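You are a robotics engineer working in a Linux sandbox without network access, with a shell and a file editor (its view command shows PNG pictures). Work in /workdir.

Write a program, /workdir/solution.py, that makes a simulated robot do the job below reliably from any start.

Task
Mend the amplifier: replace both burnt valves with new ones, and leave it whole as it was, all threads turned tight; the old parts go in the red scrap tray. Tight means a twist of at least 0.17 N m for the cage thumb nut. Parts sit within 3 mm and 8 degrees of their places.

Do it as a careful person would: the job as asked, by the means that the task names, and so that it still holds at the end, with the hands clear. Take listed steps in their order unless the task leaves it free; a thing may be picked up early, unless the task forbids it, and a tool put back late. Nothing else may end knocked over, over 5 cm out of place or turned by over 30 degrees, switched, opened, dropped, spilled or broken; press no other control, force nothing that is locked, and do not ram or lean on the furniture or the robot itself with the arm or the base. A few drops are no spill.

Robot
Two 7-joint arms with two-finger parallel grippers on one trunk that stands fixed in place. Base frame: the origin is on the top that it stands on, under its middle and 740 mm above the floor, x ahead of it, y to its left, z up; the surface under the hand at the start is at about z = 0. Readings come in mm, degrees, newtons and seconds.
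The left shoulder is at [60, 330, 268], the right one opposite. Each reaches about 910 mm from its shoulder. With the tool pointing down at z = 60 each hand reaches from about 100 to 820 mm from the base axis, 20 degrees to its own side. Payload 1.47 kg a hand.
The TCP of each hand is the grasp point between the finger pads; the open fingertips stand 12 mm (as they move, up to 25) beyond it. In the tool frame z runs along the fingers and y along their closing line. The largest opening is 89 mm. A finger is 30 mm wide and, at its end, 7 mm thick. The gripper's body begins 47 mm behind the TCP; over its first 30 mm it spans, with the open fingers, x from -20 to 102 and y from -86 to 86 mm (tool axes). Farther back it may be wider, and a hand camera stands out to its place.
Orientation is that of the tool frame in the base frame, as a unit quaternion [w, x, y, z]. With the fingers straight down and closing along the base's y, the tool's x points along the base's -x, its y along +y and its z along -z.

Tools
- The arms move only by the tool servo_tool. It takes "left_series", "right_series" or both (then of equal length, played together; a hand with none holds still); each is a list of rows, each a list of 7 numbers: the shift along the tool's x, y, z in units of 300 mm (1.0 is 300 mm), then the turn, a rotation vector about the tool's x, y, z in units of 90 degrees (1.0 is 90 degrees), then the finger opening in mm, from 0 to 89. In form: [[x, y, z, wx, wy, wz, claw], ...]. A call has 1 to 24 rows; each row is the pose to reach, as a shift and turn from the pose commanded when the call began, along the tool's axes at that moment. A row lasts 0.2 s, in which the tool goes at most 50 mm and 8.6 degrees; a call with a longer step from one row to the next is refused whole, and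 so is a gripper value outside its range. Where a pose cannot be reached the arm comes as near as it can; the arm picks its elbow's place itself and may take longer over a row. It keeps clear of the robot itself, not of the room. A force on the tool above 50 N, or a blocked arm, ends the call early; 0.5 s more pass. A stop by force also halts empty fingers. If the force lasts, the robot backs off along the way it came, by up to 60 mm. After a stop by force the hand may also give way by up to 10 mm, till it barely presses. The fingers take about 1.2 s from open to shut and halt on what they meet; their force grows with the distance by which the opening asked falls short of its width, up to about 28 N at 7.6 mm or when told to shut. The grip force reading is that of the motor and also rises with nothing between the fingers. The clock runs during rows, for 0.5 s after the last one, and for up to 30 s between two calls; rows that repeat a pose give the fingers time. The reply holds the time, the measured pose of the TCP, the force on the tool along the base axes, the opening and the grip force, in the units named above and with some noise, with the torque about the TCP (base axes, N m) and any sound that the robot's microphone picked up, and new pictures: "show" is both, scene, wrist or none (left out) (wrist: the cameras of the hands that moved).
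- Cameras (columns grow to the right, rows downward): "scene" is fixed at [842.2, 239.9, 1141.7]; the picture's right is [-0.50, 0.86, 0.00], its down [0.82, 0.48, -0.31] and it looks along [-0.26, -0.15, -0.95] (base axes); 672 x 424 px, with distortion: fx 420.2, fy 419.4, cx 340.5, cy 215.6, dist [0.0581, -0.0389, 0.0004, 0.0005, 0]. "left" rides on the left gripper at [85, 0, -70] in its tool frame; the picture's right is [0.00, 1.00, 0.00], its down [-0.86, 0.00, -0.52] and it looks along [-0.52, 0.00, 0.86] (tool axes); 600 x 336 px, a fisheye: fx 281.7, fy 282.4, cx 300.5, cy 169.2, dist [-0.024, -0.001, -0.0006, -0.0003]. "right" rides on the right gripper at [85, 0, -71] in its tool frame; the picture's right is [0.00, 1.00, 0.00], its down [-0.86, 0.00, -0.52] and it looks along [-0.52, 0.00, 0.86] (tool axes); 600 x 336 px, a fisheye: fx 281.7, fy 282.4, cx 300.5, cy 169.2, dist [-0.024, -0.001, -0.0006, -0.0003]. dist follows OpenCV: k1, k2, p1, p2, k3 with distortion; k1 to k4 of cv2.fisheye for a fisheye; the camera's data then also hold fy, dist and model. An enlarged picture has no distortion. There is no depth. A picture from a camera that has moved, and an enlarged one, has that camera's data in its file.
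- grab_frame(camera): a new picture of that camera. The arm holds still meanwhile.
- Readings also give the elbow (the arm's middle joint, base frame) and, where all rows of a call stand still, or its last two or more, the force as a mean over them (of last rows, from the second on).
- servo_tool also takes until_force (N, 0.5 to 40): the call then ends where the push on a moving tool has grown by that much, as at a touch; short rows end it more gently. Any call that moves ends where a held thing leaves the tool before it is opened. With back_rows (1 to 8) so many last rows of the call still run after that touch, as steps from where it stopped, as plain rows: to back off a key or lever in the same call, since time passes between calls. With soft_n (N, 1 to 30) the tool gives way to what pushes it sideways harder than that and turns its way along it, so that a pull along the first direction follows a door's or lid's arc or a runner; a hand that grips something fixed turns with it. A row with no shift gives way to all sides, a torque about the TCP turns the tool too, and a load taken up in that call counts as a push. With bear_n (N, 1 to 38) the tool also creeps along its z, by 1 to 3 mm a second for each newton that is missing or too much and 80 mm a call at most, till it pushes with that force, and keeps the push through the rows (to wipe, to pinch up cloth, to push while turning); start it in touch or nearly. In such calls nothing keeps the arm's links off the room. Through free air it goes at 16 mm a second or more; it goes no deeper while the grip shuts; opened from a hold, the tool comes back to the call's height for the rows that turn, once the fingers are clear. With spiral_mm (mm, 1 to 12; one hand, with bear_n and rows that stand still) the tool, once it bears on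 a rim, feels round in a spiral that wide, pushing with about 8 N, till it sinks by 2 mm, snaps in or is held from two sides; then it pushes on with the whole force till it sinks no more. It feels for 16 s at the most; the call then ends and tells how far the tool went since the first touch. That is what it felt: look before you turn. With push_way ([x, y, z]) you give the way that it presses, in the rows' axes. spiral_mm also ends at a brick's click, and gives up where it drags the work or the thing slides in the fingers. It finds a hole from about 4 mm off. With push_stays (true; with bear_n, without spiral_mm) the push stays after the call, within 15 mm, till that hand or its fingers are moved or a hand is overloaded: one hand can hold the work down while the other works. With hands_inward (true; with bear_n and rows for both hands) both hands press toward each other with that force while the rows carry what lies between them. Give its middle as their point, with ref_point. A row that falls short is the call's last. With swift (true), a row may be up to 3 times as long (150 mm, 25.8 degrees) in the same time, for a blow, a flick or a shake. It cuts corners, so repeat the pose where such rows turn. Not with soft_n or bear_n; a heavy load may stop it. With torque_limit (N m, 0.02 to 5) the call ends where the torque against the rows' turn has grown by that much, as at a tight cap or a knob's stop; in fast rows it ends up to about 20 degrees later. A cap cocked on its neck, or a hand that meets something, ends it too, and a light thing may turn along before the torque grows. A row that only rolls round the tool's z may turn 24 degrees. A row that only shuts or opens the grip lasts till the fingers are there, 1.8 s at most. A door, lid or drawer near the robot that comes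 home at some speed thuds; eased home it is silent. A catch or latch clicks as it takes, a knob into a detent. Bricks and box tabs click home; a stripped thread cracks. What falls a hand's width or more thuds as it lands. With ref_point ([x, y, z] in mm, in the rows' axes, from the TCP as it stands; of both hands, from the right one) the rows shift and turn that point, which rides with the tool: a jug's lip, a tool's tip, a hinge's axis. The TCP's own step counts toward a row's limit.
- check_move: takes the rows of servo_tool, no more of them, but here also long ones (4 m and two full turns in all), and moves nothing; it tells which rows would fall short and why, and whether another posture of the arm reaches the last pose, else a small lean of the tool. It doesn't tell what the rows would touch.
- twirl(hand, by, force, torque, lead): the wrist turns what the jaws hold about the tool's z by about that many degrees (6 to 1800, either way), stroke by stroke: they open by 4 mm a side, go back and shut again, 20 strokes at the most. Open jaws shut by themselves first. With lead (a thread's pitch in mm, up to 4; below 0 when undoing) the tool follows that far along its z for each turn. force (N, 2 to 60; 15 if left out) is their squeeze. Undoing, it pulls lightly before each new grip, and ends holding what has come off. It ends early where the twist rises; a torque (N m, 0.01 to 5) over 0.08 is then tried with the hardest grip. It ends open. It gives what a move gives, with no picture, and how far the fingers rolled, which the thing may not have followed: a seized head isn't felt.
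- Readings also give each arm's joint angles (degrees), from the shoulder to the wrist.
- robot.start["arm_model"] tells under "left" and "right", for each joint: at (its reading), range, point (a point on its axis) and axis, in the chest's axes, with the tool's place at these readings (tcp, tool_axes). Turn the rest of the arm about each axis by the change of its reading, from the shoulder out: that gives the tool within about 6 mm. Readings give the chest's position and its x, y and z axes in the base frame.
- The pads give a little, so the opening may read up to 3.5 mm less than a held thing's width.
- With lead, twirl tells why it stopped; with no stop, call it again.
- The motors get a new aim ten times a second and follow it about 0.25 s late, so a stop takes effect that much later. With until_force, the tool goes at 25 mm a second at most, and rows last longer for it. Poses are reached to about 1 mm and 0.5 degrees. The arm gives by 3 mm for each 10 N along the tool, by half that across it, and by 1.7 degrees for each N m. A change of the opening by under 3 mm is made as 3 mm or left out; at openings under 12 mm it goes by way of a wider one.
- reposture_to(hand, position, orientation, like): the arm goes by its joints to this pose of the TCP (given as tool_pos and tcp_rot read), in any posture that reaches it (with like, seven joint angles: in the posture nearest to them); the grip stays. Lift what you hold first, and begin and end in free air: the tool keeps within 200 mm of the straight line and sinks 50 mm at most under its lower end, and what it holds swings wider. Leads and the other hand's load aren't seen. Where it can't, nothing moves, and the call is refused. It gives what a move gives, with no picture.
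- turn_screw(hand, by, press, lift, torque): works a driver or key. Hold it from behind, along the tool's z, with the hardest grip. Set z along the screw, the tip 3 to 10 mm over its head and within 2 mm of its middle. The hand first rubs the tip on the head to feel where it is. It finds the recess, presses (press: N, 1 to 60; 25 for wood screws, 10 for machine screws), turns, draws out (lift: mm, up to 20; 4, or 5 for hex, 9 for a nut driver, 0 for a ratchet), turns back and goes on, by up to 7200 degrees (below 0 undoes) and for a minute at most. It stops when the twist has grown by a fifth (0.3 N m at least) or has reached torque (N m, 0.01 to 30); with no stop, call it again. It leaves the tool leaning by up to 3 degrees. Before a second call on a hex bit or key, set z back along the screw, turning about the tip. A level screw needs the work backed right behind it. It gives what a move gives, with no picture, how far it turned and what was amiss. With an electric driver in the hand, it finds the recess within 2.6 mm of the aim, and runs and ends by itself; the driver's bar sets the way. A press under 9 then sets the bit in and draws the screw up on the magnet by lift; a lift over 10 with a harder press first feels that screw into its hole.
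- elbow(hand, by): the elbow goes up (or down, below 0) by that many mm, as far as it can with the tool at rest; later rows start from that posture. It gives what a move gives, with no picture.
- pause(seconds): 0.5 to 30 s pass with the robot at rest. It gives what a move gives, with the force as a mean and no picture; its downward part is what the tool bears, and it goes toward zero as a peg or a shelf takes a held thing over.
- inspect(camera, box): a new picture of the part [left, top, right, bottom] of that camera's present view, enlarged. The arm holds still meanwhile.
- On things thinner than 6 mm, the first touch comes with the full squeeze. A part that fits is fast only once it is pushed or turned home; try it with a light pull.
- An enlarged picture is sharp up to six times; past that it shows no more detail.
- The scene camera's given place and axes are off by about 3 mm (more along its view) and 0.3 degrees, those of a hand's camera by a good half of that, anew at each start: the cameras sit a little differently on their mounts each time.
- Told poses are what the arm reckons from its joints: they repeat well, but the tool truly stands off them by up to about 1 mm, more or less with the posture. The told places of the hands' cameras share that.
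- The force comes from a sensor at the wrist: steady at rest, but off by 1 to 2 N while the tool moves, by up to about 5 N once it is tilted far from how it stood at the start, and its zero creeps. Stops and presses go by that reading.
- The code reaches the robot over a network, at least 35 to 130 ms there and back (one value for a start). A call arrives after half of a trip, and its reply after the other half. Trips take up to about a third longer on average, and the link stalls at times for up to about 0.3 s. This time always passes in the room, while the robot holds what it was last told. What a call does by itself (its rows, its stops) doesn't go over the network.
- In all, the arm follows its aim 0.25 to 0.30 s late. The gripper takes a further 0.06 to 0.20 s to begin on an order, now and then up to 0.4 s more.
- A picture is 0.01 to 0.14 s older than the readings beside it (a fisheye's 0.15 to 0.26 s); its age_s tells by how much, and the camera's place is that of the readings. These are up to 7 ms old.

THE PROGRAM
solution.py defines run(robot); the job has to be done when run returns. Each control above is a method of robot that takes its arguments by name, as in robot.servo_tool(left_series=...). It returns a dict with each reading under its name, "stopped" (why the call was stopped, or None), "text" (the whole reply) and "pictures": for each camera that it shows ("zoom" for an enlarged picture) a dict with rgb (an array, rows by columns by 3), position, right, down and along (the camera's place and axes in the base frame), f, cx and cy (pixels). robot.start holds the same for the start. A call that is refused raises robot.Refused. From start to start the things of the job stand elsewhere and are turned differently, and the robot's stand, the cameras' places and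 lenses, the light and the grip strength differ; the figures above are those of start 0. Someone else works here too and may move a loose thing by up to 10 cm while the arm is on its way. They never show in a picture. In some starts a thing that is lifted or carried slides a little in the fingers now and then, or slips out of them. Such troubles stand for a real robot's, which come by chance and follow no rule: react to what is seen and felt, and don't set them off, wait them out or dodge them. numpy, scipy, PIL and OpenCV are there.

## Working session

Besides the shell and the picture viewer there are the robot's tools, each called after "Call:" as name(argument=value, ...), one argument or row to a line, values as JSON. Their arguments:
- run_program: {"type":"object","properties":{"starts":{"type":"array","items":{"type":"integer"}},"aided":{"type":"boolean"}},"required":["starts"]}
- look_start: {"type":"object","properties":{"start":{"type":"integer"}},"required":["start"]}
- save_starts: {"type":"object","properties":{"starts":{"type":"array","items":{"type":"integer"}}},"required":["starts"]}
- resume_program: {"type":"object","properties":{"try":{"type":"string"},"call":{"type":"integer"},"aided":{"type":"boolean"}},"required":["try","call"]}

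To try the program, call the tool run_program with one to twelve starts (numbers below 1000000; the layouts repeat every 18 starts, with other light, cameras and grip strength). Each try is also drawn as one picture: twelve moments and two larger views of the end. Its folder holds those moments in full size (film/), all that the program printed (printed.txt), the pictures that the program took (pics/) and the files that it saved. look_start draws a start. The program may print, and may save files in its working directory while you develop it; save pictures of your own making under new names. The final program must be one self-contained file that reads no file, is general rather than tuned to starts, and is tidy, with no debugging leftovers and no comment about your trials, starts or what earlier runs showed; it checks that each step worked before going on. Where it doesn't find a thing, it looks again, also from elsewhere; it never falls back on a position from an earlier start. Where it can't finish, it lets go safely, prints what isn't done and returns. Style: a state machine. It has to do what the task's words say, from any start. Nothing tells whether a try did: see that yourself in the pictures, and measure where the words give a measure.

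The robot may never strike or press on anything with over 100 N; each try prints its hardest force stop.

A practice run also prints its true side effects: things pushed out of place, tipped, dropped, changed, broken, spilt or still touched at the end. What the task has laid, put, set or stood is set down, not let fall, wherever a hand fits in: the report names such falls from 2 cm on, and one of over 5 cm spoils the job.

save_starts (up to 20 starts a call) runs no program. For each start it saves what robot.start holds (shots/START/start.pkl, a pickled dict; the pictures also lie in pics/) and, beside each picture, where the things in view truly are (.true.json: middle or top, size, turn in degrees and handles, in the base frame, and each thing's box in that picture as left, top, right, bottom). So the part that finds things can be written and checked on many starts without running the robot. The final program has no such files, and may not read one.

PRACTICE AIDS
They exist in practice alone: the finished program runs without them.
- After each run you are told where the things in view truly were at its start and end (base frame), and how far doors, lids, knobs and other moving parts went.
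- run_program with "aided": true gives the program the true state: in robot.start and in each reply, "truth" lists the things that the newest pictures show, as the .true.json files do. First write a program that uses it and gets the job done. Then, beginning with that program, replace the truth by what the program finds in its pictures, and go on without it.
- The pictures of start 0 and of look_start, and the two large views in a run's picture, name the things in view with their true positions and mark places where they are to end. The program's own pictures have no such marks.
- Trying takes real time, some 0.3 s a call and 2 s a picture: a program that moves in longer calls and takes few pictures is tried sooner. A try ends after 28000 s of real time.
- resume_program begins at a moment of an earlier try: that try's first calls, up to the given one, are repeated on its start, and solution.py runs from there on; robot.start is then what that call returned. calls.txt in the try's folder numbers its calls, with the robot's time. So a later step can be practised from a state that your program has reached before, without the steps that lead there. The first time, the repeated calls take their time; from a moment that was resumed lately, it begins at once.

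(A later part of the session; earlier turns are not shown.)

Call:
run_program(
  starts=[160,161,162,163,164,165,166,167,168,169,170,171],
)

```text
start 160: the program ran to its end; ended at 932 s after 496 calls; force stops 0; side effects: none; picture: runs/036_start160/film.png
truly, at the start (base frame, mm): amplifier chassis middle [597.0, 64.0, 77.0], turned 113.0 degrees; valve cage middle [591.0, 62.0, 96.0], turned 113.0 degrees; new valve middle [572.0, -325.0, 15.0], turned 81.0 degrees; new valve middle [634.0, -166.0, 15.0], turned 178.0 degrees; cage thumb nut middle [618.0, -1.0, 149.0], turned 113.0 degrees; cage thumb nut middle [564.0, 124.0, 149.0], turned 113.0 degrees; burnt valve middle [602.0, 38.0, 84.0], turned 113.0 degrees; burnt valve middle [581.0, 86.0, 84.0], turned 113.0 degrees; red scrap tray top [557.0, 385.0, 3.0], turned 88.0 degrees; amplifier leaflet middle [234.0, 44.0, 133.0], turned 101.0 degrees; valve block middle [580.0, -230.0, 12.0], turned 90.0 degrees; orange jack plug middle [348.0, 446.0, 16.0], turned 1.0 degrees; orange jack plug middle [314.0, 446.0, 16.0], turned 0.0 degrees; blue jack plug middle [274.0, 446.0, 16.0], turned 178.0 degrees; blue jack plug middle [240.0, 446.0, 16.0], turned 1.0 degrees
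truly, at the end (base frame, mm): amplifier chassis middle [597.0, 64.0, 77.0], turned 113.0 degrees; valve cage middle [591.0, 62.0, 96.0], turned 113.0 degrees; new valve middle [581.0, 86.0, 84.0], turned 113.0 degrees; new valve middle [603.0, 38.0, 84.0], turned 113.0 degrees; cage thumb nut middle [618.0, -1.0, 149.0], turned -74.0 degrees; cage thumb nut middle [564.0, 124.0, 149.0], turned 144.0 degrees; burnt valve middle [508.0, 398.0, 19.0], turned 67.0 degrees; burnt valve middle [570.0, 384.0, 19.0], turned 129.0 degrees; red scrap tray top [557.0, 385.0, 3.0], turned 88.0 degrees; green band t-shirt middle [411.0, -544.0, 46.0], its own corners (two of the hem, then the upper outer ends) [[313.0, -501.0, 2.0], [345.0, -520.0, 1.0], [315.0, -584.0, 30.0], [315.0, -569.0, 4.0]], the middle of its top edge [470.0, -565.0, 79.0], 13% lying open; orange jack plug middle [348.0, 446.0, 16.0], turned 1.0 degrees; orange jack plug middle [314.0, 446.0, 16.0], turned 0.0 degrees; red scrap tray middle [557.0, 385.0, 15.0], turned 88.0 degrees; blue jack plug middle [274.0, 446.0, 16.0], turned 178.0 degrees; blue jack plug middle [240.0, 446.0, 16.0], turned 1.0 degrees; orange patch cord middle [331.0, 564.0, 12.0]
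pick_up: the new valve has slipped out of the right hand
lift_part: the thumb nut has slipped out of the left hand
The amplifier is mended.

start 161: the program ran to its end; ended at 817 s after 434 calls; force stops 0; side effects: none; picture: runs/036_start161/film.png
truly, at the start (base frame, mm): amplifier chassis middle [658.0, 166.0, 77.0], turned 92.0 degrees; valve cage middle [651.0, 166.0, 96.0], turned 92.0 degrees; new valve middle [578.0, -137.0, 15.0], turned -7.0 degrees; new valve middle [690.0, -87.0, 15.0], turned -8.0 degrees; cage thumb nut middle [653.0, 98.0, 149.0], turned 92.0 degrees; cage thumb nut middle [649.0, 234.0, 149.0], turned 92.0 degrees; burnt valve middle [652.0, 140.0, 84.0], turned 92.0 degrees; burnt valve middle [650.0, 192.0, 84.0], turned 92.0 degrees; red scrap tray top [674.0, 464.0, 3.0], turned 98.0 degrees; amplifier leaflet middle [278.0, 229.0, 133.0], turned 96.0 degrees; green band t-shirt middle [461.0, -444.0, 46.0], its own corners (two of the hem, then the upper outer ends) [[363.0, -401.0, 2.0], [395.0, -420.0, 1.0], [365.0, -484.0, 30.0], [365.0, -469.0, 4.0]], the middle of its top edge [520.0, -465.0, 79.0], 13% lying open; orange jack plug middle [398.0, 546.0, 16.0], turned 1.0 degrees; orange jack plug middle [364.0, 546.0, 16.0], turned 0.0 degrees; blue jack plug middle [324.0, 546.0, 16.0], turned 178.0 degrees; blue jack plug middle [290.0, 546.0, 16.0], turned 1.0 degrees; valve block middle [630.0, -130.0, 12.0], turned 90.0 degrees
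truly, at the end (base frame, mm): amplifier chassis middle [658.0, 166.0, 77.0], turned 92.0 degrees; valve cage middle [651.0, 166.0, 96.0], turned 91.0 degrees; new valve middle [651.0, 192.0, 84.0], turned 92.0 degrees; new valve middle [653.0, 140.0, 84.0], turned 92.0 degrees; cage thumb nut middle [653.0, 98.0, 149.0], turned -49.0 degrees; cage thumb nut middle [649.0, 234.0, 149.0], turned -92.0 degrees; burnt valve middle [716.0, 442.0, 19.0], turned 133.0 degrees; burnt valve middle [639.0, 455.0, 19.0], turned 125.0 degrees; red scrap tray top [674.0, 464.0, 3.0], turned 98.0 degrees; green band t-shirt middle [461.0, -444.0, 46.0], its own corners (two of the hem, then the upper outer ends) [[363.0, -401.0, 2.0], [395.0, -420.0, 1.0], [365.0, -484.0, 30.0], [365.0, -469.0, 4.0]], the middle of its top edge [520.0, -465.0, 79.0], 13% lying open; amplifier leaflet middle [278.0, 229.0, 133.0], turned 96.0 degrees; orange jack plug middle [398.0, 546.0, 16.0], turned 1.0 degrees; orange jack plug middle [364.0, 546.0, 16.0], turned 0.0 degrees; blue jack plug middle [324.0, 546.0, 16.0], turned 178.0 degrees; blue jack plug middle [290.0, 546.0, 16.0], turned 1.0 degrees; pink jack plug middle [250.0, 546.0, 16.0], turned 178.0 degrees
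pull_valve: the amplifier is not where it was
The amplifier is mended.

start 162: the program ran to its end; ended at 686 s after 341 calls; force stops 0; side effects: none; picture: runs/036_start162/film.png
truly, at the start (base frame, mm): amplifier chassis middle [532.0, 168.0, 77.0], turned 88.0 degrees; valve cage middle [525.0, 169.0, 96.0], turned 88.0 degrees; new valve middle [510.0, -165.0, 16.0], turned -17.0 degrees; new valve middle [666.0, -52.0, 15.0], turned 9.0 degrees; cage thumb nut middle [523.0, 101.0, 149.0], turned 88.0 degrees; cage thumb nut middle [527.0, 237.0, 149.0], turned 88.0 degrees; burnt valve middle [524.0, 143.0, 84.0], turned 88.0 degrees; burnt valve middle [526.0, 195.0, 84.0], turned 88.0 degrees; red scrap tray top [653.0, 496.0, 3.0], turned 113.0 degrees; amplifier leaflet middle [263.0, 140.0, 133.0], turned 81.0 degrees; green band t-shirt middle [461.0, -444.0, 46.0], its own corners (two of the hem, then the upper outer ends) [[363.0, -401.0, 2.0], [395.0, -420.0, 1.0], [365.0, -484.0, 30.0], [365.0, -469.0, 4.0]], the middle of its top edge [520.0, -465.0, 79.0], 13% lying open; orange jack plug middle [364.0, 546.0, 16.0], turned 0.0 degrees; blue jack plug middle [324.0, 546.0, 16.0], turned 178.0 degrees; orange jack plug middle [398.0, 546.0, 16.0], turned 1.0 degrees; blue jack plug middle [290.0, 546.0, 16.0], turned 1.0 degrees; pink jack plug middle [250.0, 546.0, 16.0], turned 178.0 degrees
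truly, at the end (base frame, mm): amplifier chassis middle [532.0, 168.0, 77.0], turned 88.0 degrees; valve cage middle [525.0, 168.0, 96.0], turned 89.0 degrees; new valve middle [526.0, 195.0, 84.0], turned 88.0 degrees; new valve middle [525.0, 143.0, 84.0], turned 88.0 degrees; cage thumb nut middle [523.0, 101.0, 148.0], turned -77.0 degrees; cage thumb nut middle [527.0, 237.0, 149.0], turned -71.0 degrees; burnt valve middle [609.0, 456.0, 19.0], turned -174.0 degrees; burnt valve middle [665.0, 503.0, 19.0], turned -31.0 degrees; red scrap tray top [653.0, 496.0, 3.0], turned 113.0 degrees; green band t-shirt middle [461.0, -444.0, 46.0], its own corners (two of the hem, then the upper outer ends) [[363.0, -401.0, 2.0], [395.0, -420.0, 1.0], [365.0, -484.0, 30.0], [365.0, -469.0, 4.0]], the middle of its top edge [520.0, -465.0, 79.0], 13% lying open; orange jack plug middle [398.0, 546.0, 16.0], turned 1.0 degrees; orange jack plug middle [364.0, 546.0, 16.0], turned 0.0 degrees; blue jack plug middle [324.0, 546.0, 16.0], turned 178.0 degrees; amplifier leaflet middle [263.0, 140.0, 133.0], turned 81.0 degrees; blue jack plug middle [290.0, 546.0, 16.0], turned 1.0 degrees; pink jack plug middle [250.0, 546.0, 16.0], turned 178.0 degrees
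The amplifier is mended.

start 163: the program ran to its end; ended at 747 s after 383 calls; force stops 0; side effects: none; picture: runs/036_start163/film.png
truly, at the start (base frame, mm): amplifier chassis middle [621.0, 130.0, 77.0], turned 58.0 degrees; valve cage middle [615.0, 133.0, 96.0], turned 58.0 degrees; new valve middle [673.0, -112.0, 15.0], turned 22.0 degrees; new valve middle [691.0, -235.0, 15.0], turned -13.0 degrees; cage thumb nut middle [579.0, 76.0, 149.0], turned 58.0 degrees; cage thumb nut middle [651.0, 191.0, 149.0], turned 58.0 degrees; burnt valve middle [601.0, 111.0, 84.0], turned 58.0 degrees; burnt valve middle [629.0, 155.0, 84.0], turned 58.0 degrees; red scrap tray top [689.0, 432.0, 3.0], turned 85.0 degrees; amplifier leaflet middle [281.0, 25.0, 133.0], turned 95.0 degrees; valve block middle [617.0, -191.0, 12.0], turned 87.0 degrees
truly, at the end (base frame, mm): amplifier chassis middle [621.0, 130.0, 77.0], turned 58.0 degrees; valve cage middle [616.0, 133.0, 96.0], turned 58.0 degrees; new valve middle [602.0, 111.0, 84.0], turned 58.0 degrees; new valve middle [629.0, 155.0, 84.0], turned 58.0 degrees; cage thumb nut middle [579.0, 76.0, 149.0], turned -92.0 degrees; cage thumb nut middle [651.0, 191.0, 149.0], turned -100.0 degrees; burnt valve middle [716.0, 459.0, 19.0], turned 95.0 degrees; burnt valve middle [684.0, 421.0, 19.0], turned -115.0 degrees; red scrap tray top [689.0, 432.0, 3.0], turned 85.0 degrees; green band t-shirt middle [461.0, -494.0, 46.0], its own corners (two of the hem, then the upper outer ends) [[363.0, -451.0, 2.0], [395.0, -470.0, 1.0], [365.0, -534.0, 30.0], [365.0, -519.0, 4.0]], the middle of its top edge [520.0, -515.0, 79.0], 13% lying open; orange jack plug middle [398.0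, 496.0, 16.0], turned 1.0 degrees; orange jack plug middle [364.0, 496.0, 16.0], turned 0.0 degrees; blue jack plug middle [324.0, 496.0, 16.0], turned 178.0 degrees; blue jack plug middle [290.0, 496.0, 16.0], turned 1.0 degrees; pink jack plug middle [250.0, 496.0, 16.0], turned 178.0 degrees; pink jack plug middle [216.0, 496.0, 16.0], turned 1.0 degrees
lift_cage: the cage has slipped out of the left hand
The amplifier is mended.

start 164: the program ran to its end; ended at 700 s after 356 calls; force stops 0; side effects: none; picture: runs/036_start164/film.png
truly, at the start (base frame, mm): amplifier chassis middle [568.0, 88.0, 77.0], turned 102.0 degrees; valve cage middle [562.0, 87.0, 96.0], turned 102.0 degrees; new valve middle [523.0, -355.0, 16.0], turned 41.0 degrees; new valve middle [583.0, -237.0, 54.0], turned 80.0 degrees; cage thumb nut middle [576.0, 21.0, 149.0], turned 102.0 degrees; cage thumb nut middle [548.0, 154.0, 149.0], turned 102.0 degrees; burnt valve middle [568.0, 62.0, 84.0], turned 102.0 degrees; burnt valve middle [557.0, 113.0, 84.0], turned 102.0 degrees; red scrap tray top [575.0, 415.0, 3.0], turned 71.0 degrees; amplifier leaflet middle [213.0, -21.0, 133.0], turned 93.0 degrees; orange jack plug middle [348.0, 446.0, 16.0], turned 1.0 degrees; orange jack plug middle [314.0, 446.0, 16.0], turned 0.0 degrees; blue jack plug middle [274.0, 446.0, 16.0], turned 178.0 degrees
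truly, at the end (base frame, mm): amplifier chassis middle [569.0, 89.0, 77.0], turned 102.0 degrees; valve cage middle [562.0, 88.0, 96.0], turned 102.0 degrees; new valve middle [568.0, 62.0, 84.0], turned 102.0 degrees; new valve middle [558.0, 113.0, 84.0], turned 102.0 degrees; cage thumb nut middle [576.0, 21.0, 148.0], turned -35.0 degrees; cage thumb nut middle [548.0, 154.0, 149.0], turned -58.0 degrees; burnt valve middle [605.0, 394.0, 19.0], turned -30.0 degrees; burnt valve middle [557.0, 415.0, 19.0], turned -13.0 degrees; red scrap tray top [575.0, 415.0, 3.0], turned 71.0 degrees; green band t-shirt middle [412.0, -544.0, 46.0], its own corners (two of the hem, then the upper outer ends) [[313.0, -501.0, 2.0], [345.0, -519.0, 1.0], [315.0, -583.0, 30.0], [315.0, -569.0, 4.0]], the middle of its top edge [470.0, -565.0, 79.0], 13% lying open; orange jack plug middle [348.0, 446.0, 16.0], turned 1.0 degrees; orange jack plug middle [314.0, 446.0, 16.0], turned 0.0 degrees; blue jack plug middle [274.0, 446.0, 16.0], turned 178.0 degrees; red scrap tray middle [575.0, 415.0, 15.0], turned 71.0 degrees; blue jack plug middle [240.0, 446.0, 16.0], turned 1.0 degrees; valve block middle [577.0, -273.0, 12.0], turned 80.0 degrees
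lift_part: the left fingers shut to 13 mm on the thumb nut
The amplifier is mended.

start 165: the program ran to its end; ended at 618 s after 314 calls; force stops 0; side effects: none; picture: runs/036_start165/film.png
truly, at the start (base frame, mm): amplifier chassis middle [495.0, 59.0, 77.0], turned 112.0 degrees; valve cage middle [489.0, 57.0, 96.0], turned 112.0 degrees; new valve middle [608.0, -277.0, 54.0], turned 85.0 degrees; new valve middle [517.0, -187.0, 16.0], turned -98.0 degrees; cage thumb nut middle [514.0, -6.0, 149.0], turned 112.0 degrees; cage thumb nut middle [464.0, 120.0, 149.0], turned 112.0 degrees; burnt valve middle [498.0, 33.0, 84.0], turned 112.0 degrees; burnt valve middle [479.0, 81.0, 84.0], turned 112.0 degrees; red scrap tray top [615.0, 391.0, 3.0], turned 94.0 degrees; amplifier leaflet middle [217.0, -19.0, 133.0], turned 86.0 degrees; orange jack plug middle [348.0, 446.0, 16.0], turned 1.0 degrees; orange jack plug middle [314.0, 446.0, 16.0], turned 0.0 degrees; blue jack plug middle [274.0, 446.0, 16.0], turned 178.0 degrees
truly, at the end (base frame, mm): amplifier chassis middle [495.0, 59.0, 77.0], turned 112.0 degrees; valve cage middle [489.0, 56.0, 96.0], turned 112.0 degrees; new valve middle [480.0, 81.0, 84.0], turned 112.0 degrees; new valve middle [499.0, 33.0, 84.0], turned 112.0 degrees; cage thumb nut middle [514.0, -6.0, 149.0], turned -57.0 degrees; cage thumb nut middle [464.0, 120.0, 149.0], turned -81.0 degrees; burnt valve middle [564.0, 399.0, 19.0], turned -26.0 degrees; burnt valve middle [632.0, 395.0, 19.0], turned 116.0 degrees; red scrap tray top [615.0, 391.0, 3.0], turned 94.0 degrees; green band t-shirt middle [411.0, -544.0, 46.0], its own corners (two of the hem, then the upper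 outer ends) [[313.0, -501.0, 2.0], [345.0, -520.0, 1.0], [315.0, -584.0, 30.0], [315.0, -569.0, 4.0]], the middle of its top edge [470.0, -565.0, 79.0], 13% lying open; orange jack plug middle [348.0, 446.0, 16.0], turned 1.0 degrees; orange jack plug middle [314.0, 446.0, 16.0], turned 0.0 degrees; blue jack plug middle [274.0, 446.0, 16.0], turned 178.0 degrees; blue jack plug middle [240.0, 446.0, 16.0], turned 1.0 degrees; red scrap tray middle [615.0, 391.0, 15.0], turned 94.0 degrees; orange patch cord middle [331.0, 564.0, 12.0]
The amplifier is mended.

start 166: the program ran to its end; ended at 632 s after 313 calls; force stops 0; side effects: none; picture: runs/036_start166/film.png
truly, at the start (base frame, mm): amplifier chassis middle [502.0, 38.0, 77.0], turned 85.0 degrees; valve cage middle [495.0, 39.0, 96.0], turned 85.0 degrees; new valve middle [685.0, -267.0, 15.0], turned 175.0 degrees; new valve middle [624.0, -250.0, 54.0], turned 87.0 degrees; cage thumb nut middle [489.0, -29.0, 149.0], turned 85.0 degrees; cage thumb nut middle [502.0, 107.0, 149.0], turned 85.0 degrees; burnt valve middle [493.0, 13.0, 84.0], turned 85.0 degrees; burnt valve middle [498.0, 65.0, 84.0], turned 85.0 degrees; red scrap tray top [609.0, 380.0, 3.0], turned 96.0 degrees; amplifier leaflet middle [281.0, -77.0, 133.0], turned 92.0 degrees
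truly, at the end (base frame, mm): amplifier chassis middle [502.0, 38.0, 77.0], turned 85.0 degrees; valve cage middle [496.0, 40.0, 96.0], turned 85.0 degrees; new valve middle [493.0, 13.0, 84.0], turned 85.0 degrees; new valve middle [498.0, 65.0, 84.0], turned 85.0 degrees; cage thumb nut middle [489.0, -29.0, 149.0], turned -74.0 degrees; cage thumb nut middle [502.0, 107.0, 149.0], turned -68.0 degrees; burnt valve middle [667.0, 374.0, 19.0], turned 116.0 degrees; burnt valve middle [597.0, 380.0, 19.0], turned 121.0 degrees; red scrap tray top [609.0, 380.0, 3.0], turned 96.0 degrees; orange jack plug middle [398.0, 396.0, 16.0], turned 1.0 degrees; orange jack plug middle [364.0, 396.0, 16.0], turned 0.0 degrees; blue jack plug middle [324.0, 396.0, 16.0], turned 178.0 degrees; blue jack plug middle [290.0, 396.0, 16.0], turned 1.0 degrees; orange patch cord middle [381.0, 514.0, 12.0]; green band t-shirt middle [462.0, -594.0, 46.0], its own corners (two of the hem, then the upper outer ends) [[363.0, -551.0, 2.0], [395.0, -569.0, 1.0], [365.0, -633.0, 30.0], [365.0, -619.0, 4.0]], the middle of its top edge [520.0, -615.0, 79.0], 13% lying open; pink jack plug middle [250.0, 396.0, 16.0], turned 178.0 degrees
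The amplifier is mended.

start 167: the program ran to its end; ended at 611 s after 310 calls; force stops 0; side effects: none; picture: runs/036_start167/film.png
truly, at the start (base frame, mm): amplifier chassis middle [569.0, 65.0, 77.0], turned 66.0 degrees; valve cage middle [564.0, 68.0, 96.0], turned 66.0 degrees; new valve middle [580.0, -267.0, 54.0], turned 90.0 degrees; new valve middle [634.0, -248.0, 16.0], turned 161.0 degrees; cage thumb nut middle [535.0, 6.0, 149.0], turned 66.0 degrees; cage thumb nut middle [592.0, 130.0, 149.0], turned 66.0 degrees; burnt valve middle [553.0, 44.0, 84.0], turned 66.0 degrees; burnt valve middle [574.0, 92.0, 84.0], turned 66.0 degrees; red scrap tray top [589.0, 374.0, 3.0], turned 79.0 degrees; amplifier leaflet middle [236.0, 110.0, 133.0], turned 92.0 degrees; valve block middle [580.0, -230.0, 12.0], turned 90.0 degrees
truly, at the end (base frame, mm): amplifier chassis middle [570.0, 65.0, 77.0], turned 66.0 degrees; valve cage middle [563.0, 68.0, 96.0], turned 66.0 degrees; new valve middle [575.0, 91.0, 84.0], turned 66.0 degrees; new valve middle [553.0, 44.0, 84.0], turned 66.0 degrees; cage thumb nut middle [535.0, 6.0, 149.0], turned -114.0 degrees; cage thumb nut middle [592.0, 130.0, 149.0], turned -110.0 degrees; burnt valve middle [534.0, 382.0, 19.0], turned -37.0 degrees; burnt valve middle [588.0, 363.0, 18.0], turned 131.0 degrees; red scrap tray top [589.0, 374.0, 3.0], turned 79.0 degrees; green band t-shirt middle [412.0, -544.0, 46.0], its own corners (two of the hem, then the upper outer ends) [[313.0, -501.0, 2.0], [345.0, -519.0, 1.0], [315.0, -583.0, 30.0], [315.0, -569.0, 4.0]], the middle of its top edge [470.0, -565.0, 79.0], 13% lying open; orange jack plug middle [348.0, 446.0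, 16.0], turned 1.0 degrees; orange jack plug middle [314.0, 446.0, 16.0], turned 0.0 degrees; blue jack plug middle [274.0, 446.0, 16.0], turned 178.0 degrees; red scrap tray middle [589.0, 374.0, 15.0], turned 79.0 degrees; blue jack plug middle [240.0, 446.0, 16.0], turned 1.0 degrees; orange patch cord middle [331.0, 564.0, 12.0]
The amplifier is mended.

start 168: the program ran to its end; ended at 601 s after 297 calls; force stops 0; side effects: none; picture: runs/036_start168/film.png
truly, at the start (base frame, mm): amplifier chassis middle [585.0, 65.0, 77.0], turned 98.0 degrees; valve cage middle [579.0, 64.0, 96.0], turned 98.0 degrees; new valve middle [596.0, -294.0, 54.0], turned 87.0 degrees; new valve middle [601.0, -220.0, 54.0], turned 87.0 degrees; cage thumb nut middle [588.0, -3.0, 149.0], turned 98.0 degrees; cage thumb nut middle [569.0, 131.0, 149.0], turned 98.0 degrees; burnt valve middle [582.0, 38.0, 84.0], turned 98.0 degrees; burnt valve middle [575.0, 90.0, 84.0], turned 98.0 degrees; red scrap tray top [612.0, 372.0, 3.0], turned 96.0 degrees; amplifier leaflet middle [221.0, 31.0, 133.0], turned 105.0 degrees
truly, at the end (base frame, mm): amplifier chassis middle [585.0, 65.0, 77.0], turned 98.0 degrees; valve cage middle [579.0, 64.0, 96.0], turned 98.0 degrees; new valve middle [582.0, 38.0, 84.0], turned 98.0 degrees; new valve middle [575.0, 90.0, 84.0], turned 98.0 degrees; cage thumb nut middle [588.0, -3.0, 149.0], turned -79.0 degrees; cage thumb nut middle [569.0, 131.0, 149.0], turned -63.0 degrees; burnt valve middle [617.0, 342.0, 19.0], turned 18.0 degrees; burnt valve middle [575.0, 371.0, 19.0], turned 112.0 degrees; red scrap tray top [612.0, 372.0, 3.0], turned 96.0 degrees; green band t-shirt middle [412.0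, -544.0, 46.0], its own corners (two of the hem, then the upper outer ends) [[313.0, -501.0, 2.0], [345.0, -519.0, 1.0], [315.0, -583.0, 30.0], [315.0, -569.0, 4.0]], the middle of its top edge [470.0, -565.0, 79.0], 13% lying open; orange jack plug middle [348.0, 446.0, 16.0], turned 1.0 degrees; orange jack plug middle [314.0, 446.0, 16.0], turned 0.0 degrees; blue jack plug middle [274.0, 446.0, 16.0], turned 178.0 degrees; blue jack plug middle [240.0, 446.0, 16.0], turned 1.0 degrees; red scrap tray middle [612.0, 372.0, 15.0], turned 96.0 degrees; orange patch cord middle [331.0, 564.0, 12.0]
The amplifier is mended.

start 169: the program ran to its end; ended at 701 s after 352 calls; force stops 0; side effects: none; picture: runs/036_start169/film.png
truly, at the start (base frame, mm): amplifier chassis middle [541.0, 87.0, 77.0], turned 136.0 degrees; valve cage middle [537.0, 83.0, 96.0], turned 136.0 degrees; new valve middle [654.0, -309.0, 15.0], turned -76.0 degrees; new valve middle [458.0, -209.0, 16.0], turned -50.0 degrees; cage thumb nut middle [585.0, 35.0, 149.0], turned 136.0 degrees; cage thumb nut middle [488.0, 130.0, 149.0], turned 136.0 degrees; burnt valve middle [555.0, 65.0, 84.0], turned 136.0 degrees; burnt valve middle [518.0, 101.0, 84.0], turned 136.0 degrees; red scrap tray top [552.0, 415.0, 3.0], turned 92.0 degrees; amplifier leaflet middle [226.0, 91.0, 133.0], turned 92.0 degrees; valve block middle [619.0, -215.0, 12.0], turned 125.0 degrees
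truly, at the end (base frame, mm): amplifier chassis middle [541.0, 87.0, 77.0], turned 136.0 degrees; valve cage middle [537.0, 83.0, 96.0], turned 136.0 degrees; new valve middle [518.0, 101.0, 84.0], turned 136.0 degrees; new valve middle [555.0, 65.0, 84.0], turned 136.0 degrees; cage thumb nut middle [585.0, 35.0, 149.0], turned -31.0 degrees; cage thumb nut middle [488.0, 130.0, 149.0], turned 4.0 degrees; burnt valve middle [577.0, 417.0, 19.0], turned -38.0 degrees; burnt valve middle [519.0, 415.0, 19.0], turned -37.0 degrees; red scrap tray top [552.0, 415.0, 3.0], turned 92.0 degrees; green band t-shirt middle [412.0, -544.0, 46.0], its own corners (two of the hem, then the upper outer ends) [[313.0, -501.0, 2.0], [345.0, -519.0, 1.0], [315.0, -583.0, 30.0], [315.0, -569.0, 4.0]], the middle of its top edge [470.0, -565.0, 79.0], 13% lying open; orange jack plug middle [348.0, 446.0, 16.0], turned 1.0 degrees; orange jack plug middle [314.0, 446.0, 16.0], turned 0.0 degrees; red scrap tray middle [552.0, 415.0, 15.0], turned 92.0 degrees; blue jack plug middle [274.0, 446.0, 16.0], turned 178.0 degrees; blue jack plug middle [240.0, 446.0, 16.0], turned 1.0 degrees; orange patch cord middle [331.0, 564.0, 12.0]
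The amplifier is mended.

start 170: the program ran to its end; ended at 741 s after 381 calls; force stops 0; side effects: none; picture: runs/036_start170/film.png
truly, at the start (base frame, mm): amplifier chassis middle [463.0, 96.0, 77.0], turned 89.0 degrees; valve cage middle [456.0, 96.0, 96.0], turned 89.0 degrees; new valve middle [545.0, -296.0, 54.0], turned 95.0 degrees; new valve middle [659.0, -199.0, 15.0], turned -90.0 degrees; cage thumb nut middle [455.0, 28.0, 149.0], turned 89.0 degrees; cage thumb nut middle [457.0, 164.0, 149.0], turned 89.0 degrees; burnt valve middle [456.0, 70.0, 84.0], turned 89.0 degrees; burnt valve middle [456.0, 122.0, 84.0], turned 89.0 degrees; red scrap tray top [559.0, 403.0, 3.0], turned 90.0 degrees; amplifier leaflet middle [167.0, 6.0, 133.0], turned 91.0 degrees; valve block middle [542.0, -259.0, 12.0], turned 95.0 degrees
truly, at the end (base frame, mm): amplifier chassis middle [463.0, 96.0, 77.0], turned 89.0 degrees; valve cage middle [456.0, 96.0, 96.0], turned 89.0 degrees; new valve middle [457.0, 122.0, 84.0], turned 89.0 degrees; new valve middle [456.0, 70.0, 84.0], turned 89.0 degrees; cage thumb nut middle [455.0, 28.0, 149.0], turned -81.0 degrees; cage thumb nut middle [457.0, 164.0, 149.0], turned -89.0 degrees; burnt valve middle [575.0, 398.0, 18.0], turned 3.0 degrees; burnt valve middle [507.0, 390.0, 19.0], turned -27.0 degrees; red scrap tray top [559.0, 403.0, 3.0], turned 90.0 degrees; green band t-shirt middle [362.0, -544.0, 46.0], its own corners (two of the hem, then the upper outer ends) [[263.0, -501.0, 2.0], [295.0, -519.0, 1.0], [265.0, -583.0, 30.0], [265.0, -569.0, 4.0]], the middle of its top edge [420.0, -565.0, 79.0], 13% lying open; orange jack plug middle [298.0, 446.0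, 16.0], turned 1.0 degrees; red scrap tray middle [559.0, 403.0, 15.0], turned 90.0 degrees; orange jack plug middle [264.0, 446.0, 16.0], turned 0.0 degrees; valve block middle [542.0, -259.0, 12.0], turned 95.0 degrees; blue jack plug middle [224.0, 446.0, 16.0], turned 178.0 degrees; orange patch cord middle [281.0, 564.0, 12.0]
lift_part: the thumb nut has slipped out of the left hand
The amplifier is mended.

start 171: the program ran to its end; ended at 651 s after 310 calls; force stops 0; side effects: none; picture: runs/036_start171/film.png
truly, at the start (base frame, mm): amplifier chassis middle [522.0, 124.0, 77.0], turned 74.0 degrees; valve cage middle [515.0, 125.0, 96.0], turned 74.0 degrees; new valve middle [650.0, -261.0, 54.0], turned 98.0 degrees; new valve middle [713.0, -220.0, 16.0], turned -9.0 degrees; cage thumb nut middle [497.0, 60.0, 149.0], turned 74.0 degrees; cage thumb nut middle [534.0, 191.0, 149.0], turned 74.0 degrees; burnt valve middle [508.0, 100.0, 84.0], turned 74.0 degrees; burnt valve middle [522.0, 151.0, 84.0], turned 74.0 degrees; red scrap tray top [680.0, 431.0, 3.0], turned 87.0 degrees; green band t-shirt middle [461.0, -494.0, 46.0], its own corners (two of the hem, then the upper outer ends) [[363.0, -451.0, 2.0], [395.0, -470.0, 1.0], [365.0, -534.0, 30.0], [365.0, -519.0, 4.0]], the middle of its top edge [520.0, -515.0, 79.0], 13% lying open; amplifier leaflet middle [269.0, 163.0, 133.0], turned 87.0 degrees; valve block middle [645.0, -225.0, 12.0], turned 98.0 degrees
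truly, at the end (base frame, mm): amplifier chassis middle [522.0, 124.0, 77.0], turned 74.0 degrees; valve cage middle [516.0, 126.0, 96.0], turned 75.0 degrees; new valve middle [522.0, 151.0, 84.0], turned 74.0 degrees; new valve middle [509.0, 100.0, 84.0], turned 74.0 degrees; cage thumb nut middle [497.0, 60.0, 149.0], turned -90.0 degrees; cage thumb nut middle [534.0, 191.0, 149.0], turned -102.0 degrees; burnt valve middle [631.0, 425.0, 18.0], turned 138.0 degrees; burnt valve middle [686.0, 430.0, 19.0], turned 125.0 degrees; red scrap tray top [680.0, 431.0, 3.0], turned 87.0 degrees; green band t-shirt middle [461.0, -494.0, 46.0], its own corners (two of the hem, then the upper outer ends) [[363.0, -451.0, 2.0], [395.0, -470.0, 1.0], [365.0, -534.0, 30.0], [365.0, -519.0, 4.0]], the middle of its top edge [520.0, -515.0, 79.0], 13% lying open; orange jack plug middle [398.0, 496.0, 16.0], turned 1.0 degrees; orange jack plug middle [364.0, 496.0, 16.0], turned 0.0 degrees; blue jack plug middle [324.0, 496.0, 16.0], turned 178.0 degrees; amplifier leaflet middle [269.0, 163.0, 133.0], turned 87.0 degrees; blue jack plug middle [290.0, 496.0, 16.0], turned 1.0 degrees; pink jack plug middle [250.0, 496.0, 16.0], turned 178.0 degrees
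The amplifier is mended.
```

```bash
cd /workdir; cmp solution.py old/solution_clean_a.py && echo same; ls runs/036_start160 | head; ls runs/036_start160/film; ls runs/036_start160/pics | wc -l; wc runs/036_start162/calls.txt; tail -22 runs/036_start162/calls.txt | cut -c1-420
```

```text
same
calls.txt
film
film.png
pics
printed.txt
solution.py
00_0s.png
01_34s.png
02_81s.png
03_128s.png
04_180s.png
05_255s.png
06_319s.png
07_442s.png
08_577s.png
09_700s.png
10_824s.png
11_932s.png
208
 341 1364 7527 runs/036_start162/calls.txt
320 628.8 s servo_tool
321 630.1 s servo_tool
322 633.7 s servo_tool
323 638.2 s servo_tool
324 639.6 s servo_tool
325 643.7 s servo_tool
326 648.1 s servo_tool
327 649.4 s servo_tool
328 653.8 s servo_tool
329 658.3 s servo_tool
330 659.5 s servo_tool
331 663.6 s servo_tool
332 667.8 s servo_tool
333 669.3 s servo_tool
334 673.4 s servo_tool
335 677.6 s servo_tool
336 679.1 s servo_tool
337 681.2 s servo_tool
338 682.5 s servo_tool
339 683.5 s servo_tool
340 683.6 s inspect
341 686.4 s servo_tool
```

View /workdir/runs/036_start160/film.png

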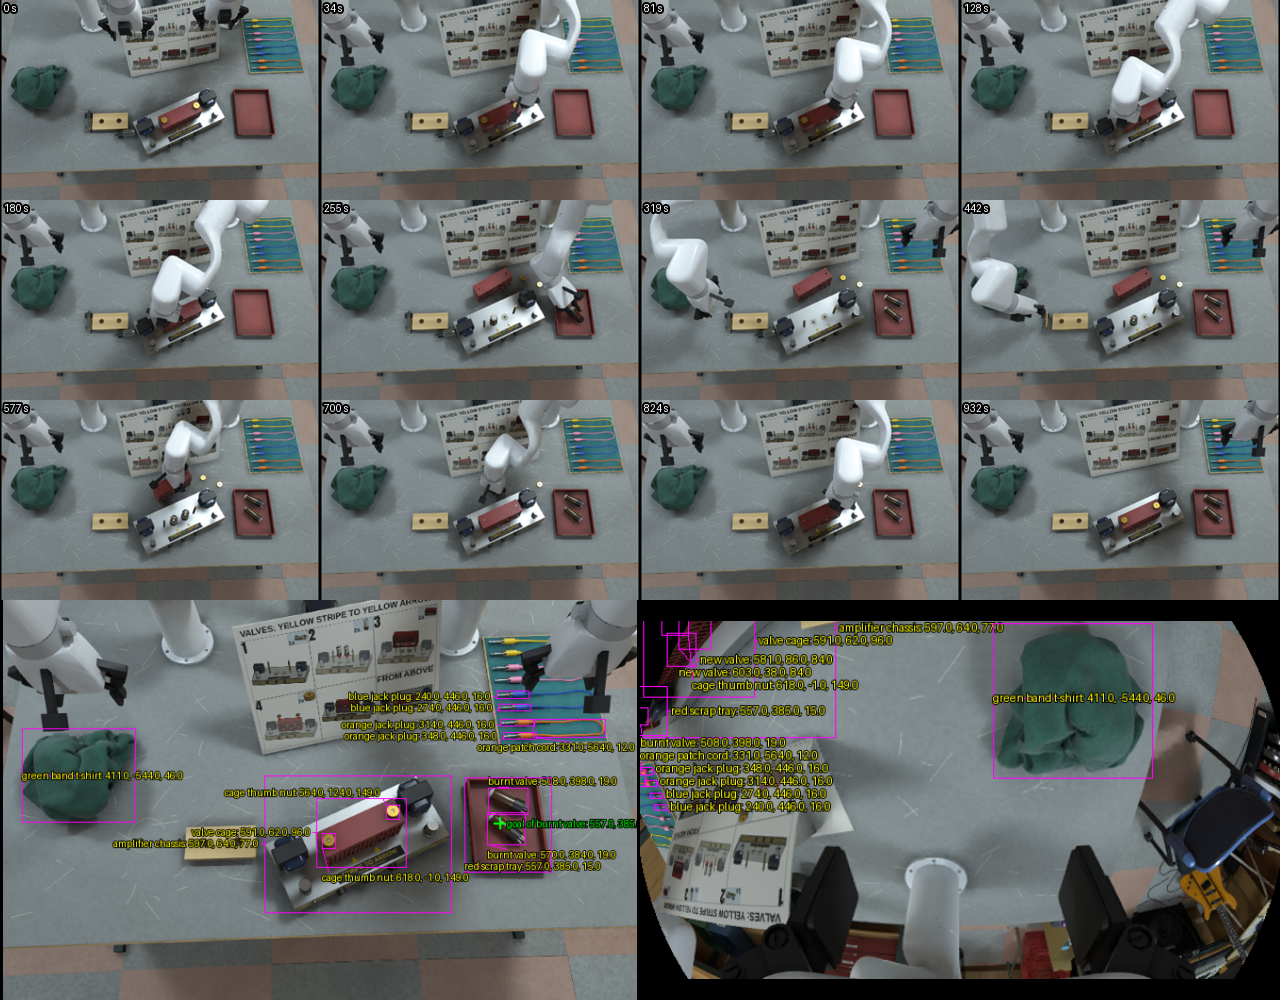

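```bash
cd /workdir
python3 - <<'E'
import glob,cv2,numpy as np
ims=[]
for s in range(160,172):
    f=sorted(glob.glob(f'runs/036_start{s}/film/11_*.png'))[0]
    im=cv2.resize(cv2.imread(f),(448,283)); cv2.putText(im,str(s),(5,275),0,.7,(0,255,255),2); ims.append(im)
cv2.imwrite('v/ends036.png',np.vstack([np.hstack(ims[k:k+3]) for k in range(0,12,3)]))
E
ls runs/036_start161/pics | head -8; cat runs/036_start161/pics/$(ls runs/036_start161/pics | grep json | sed -n 20p); echo; grep -v servo runs/036_start161/calls.txt | tr '\n' ';' | cut -c1-2500
```

```text
000_left.json
000_left.png
000_right.json
000_right.png
000_scene.json
000_scene.png
007_zoom.json
007_zoom.png
{"position": [580.6, -389.0, 455.7], "right": [-1.0, 0.0012, -0.0011], "down": [0.0004, 0.8548, 0.519], "along": [0.0015, 0.519, -0.8548], "f": 139.9, "cx": 299.8, "cy": 299.8, "age_s": 0.229}
2 4.5 s reposture_to;4 9.2 s reposture_to;6 11.3 s inspect;9 15.6 s inspect;11 18.4 s inspect;12 18.4 s grab_frame;14 25.1 s reposture_to;15 25.2 s inspect;17 29.7 s reposture_to;18 29.7 s inspect;20 31.2 s inspect;22 34.9 s inspect;24 38.3 s reposture_to;25 38.3 s inspect;27 40.6 s inspect;46 105.5 s inspect;54 123.5 s reposture_to;55 123.6 s inspect;74 189.9 s inspect;81 205.2 s inspect;87 213.9 s inspect;94 227.4 s inspect;98 233.9 s reposture_to;100 236.1 s inspect;103 240.5 s inspect;105 243.2 s inspect;106 243.3 s grab_frame;108 248.0 s inspect;110 251.6 s reposture_to;111 251.7 s inspect;113 254.4 s inspect;115 256.5 s inspect;117 258.7 s inspect;123 269.3 s inspect;125 273.9 s inspect;136 291.8 s inspect;138 295.1 s inspect;144 305.0 s inspect;146 309.1 s inspect;155 324.2 s inspect;158 330.4 s inspect;160 333.4 s inspect;162 336.3 s inspect;164 338.0 s inspect;166 341.4 s reposture_to;167 341.5 s inspect;169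 345.2 s reposture_to;170 345.3 s inspect;172 349.7 s inspect;174 352.4 s inspect;176 357.6 s inspect;184 372.0 s reposture_to;185 372.1 s inspect;187 376.0 s reposture_to;188 376.1 s inspect;190 381.0 s inspect;198 394.4 s reposture_to;199 394.4 s inspect;201 398.5 s reposture_to;202 398.6 s inspect;204 403.4 s inspect;212 418.3 s reposture_to;213 418.4 s inspect;215 422.4 s reposture_to;216 422.5 s inspect;219 432.9 s inspect;227 448.0 s inspect;230 452.8 s inspect;232 455.1 s inspect;234 457.7 s inspect;244 478.0 s inspect;247 480.5 s inspect;260 497.4 s inspect;262 502.1 s reposture_to;264 505.6 s inspect;272 517.1 s inspect;274 519.8 s inspect;276 525.5 s inspect;283 538.3 s inspect;286 543.1 s inspect;288 545.4 s inspect;290 547.7 s inspect;300 564.0 s inspect;303 566.6 s inspect;321 590.2 s inspect;323 592.8 s inspect;330 603.3 s inspect;338 617.6 s inspect;340 623.5 s inspect;349 636.5 s inspect;350 636.6 s inspect;357 647.0 s inspect;385 716.7 s inspect;387 718.3 s inspect;389 721.0 s inspect;391 726.1 s inspect;400 739.8 s inspect;401 739.9 s inspect;428 808.4 s inspect;430 810.3 s inspect;432 813.0 s inspect;
```

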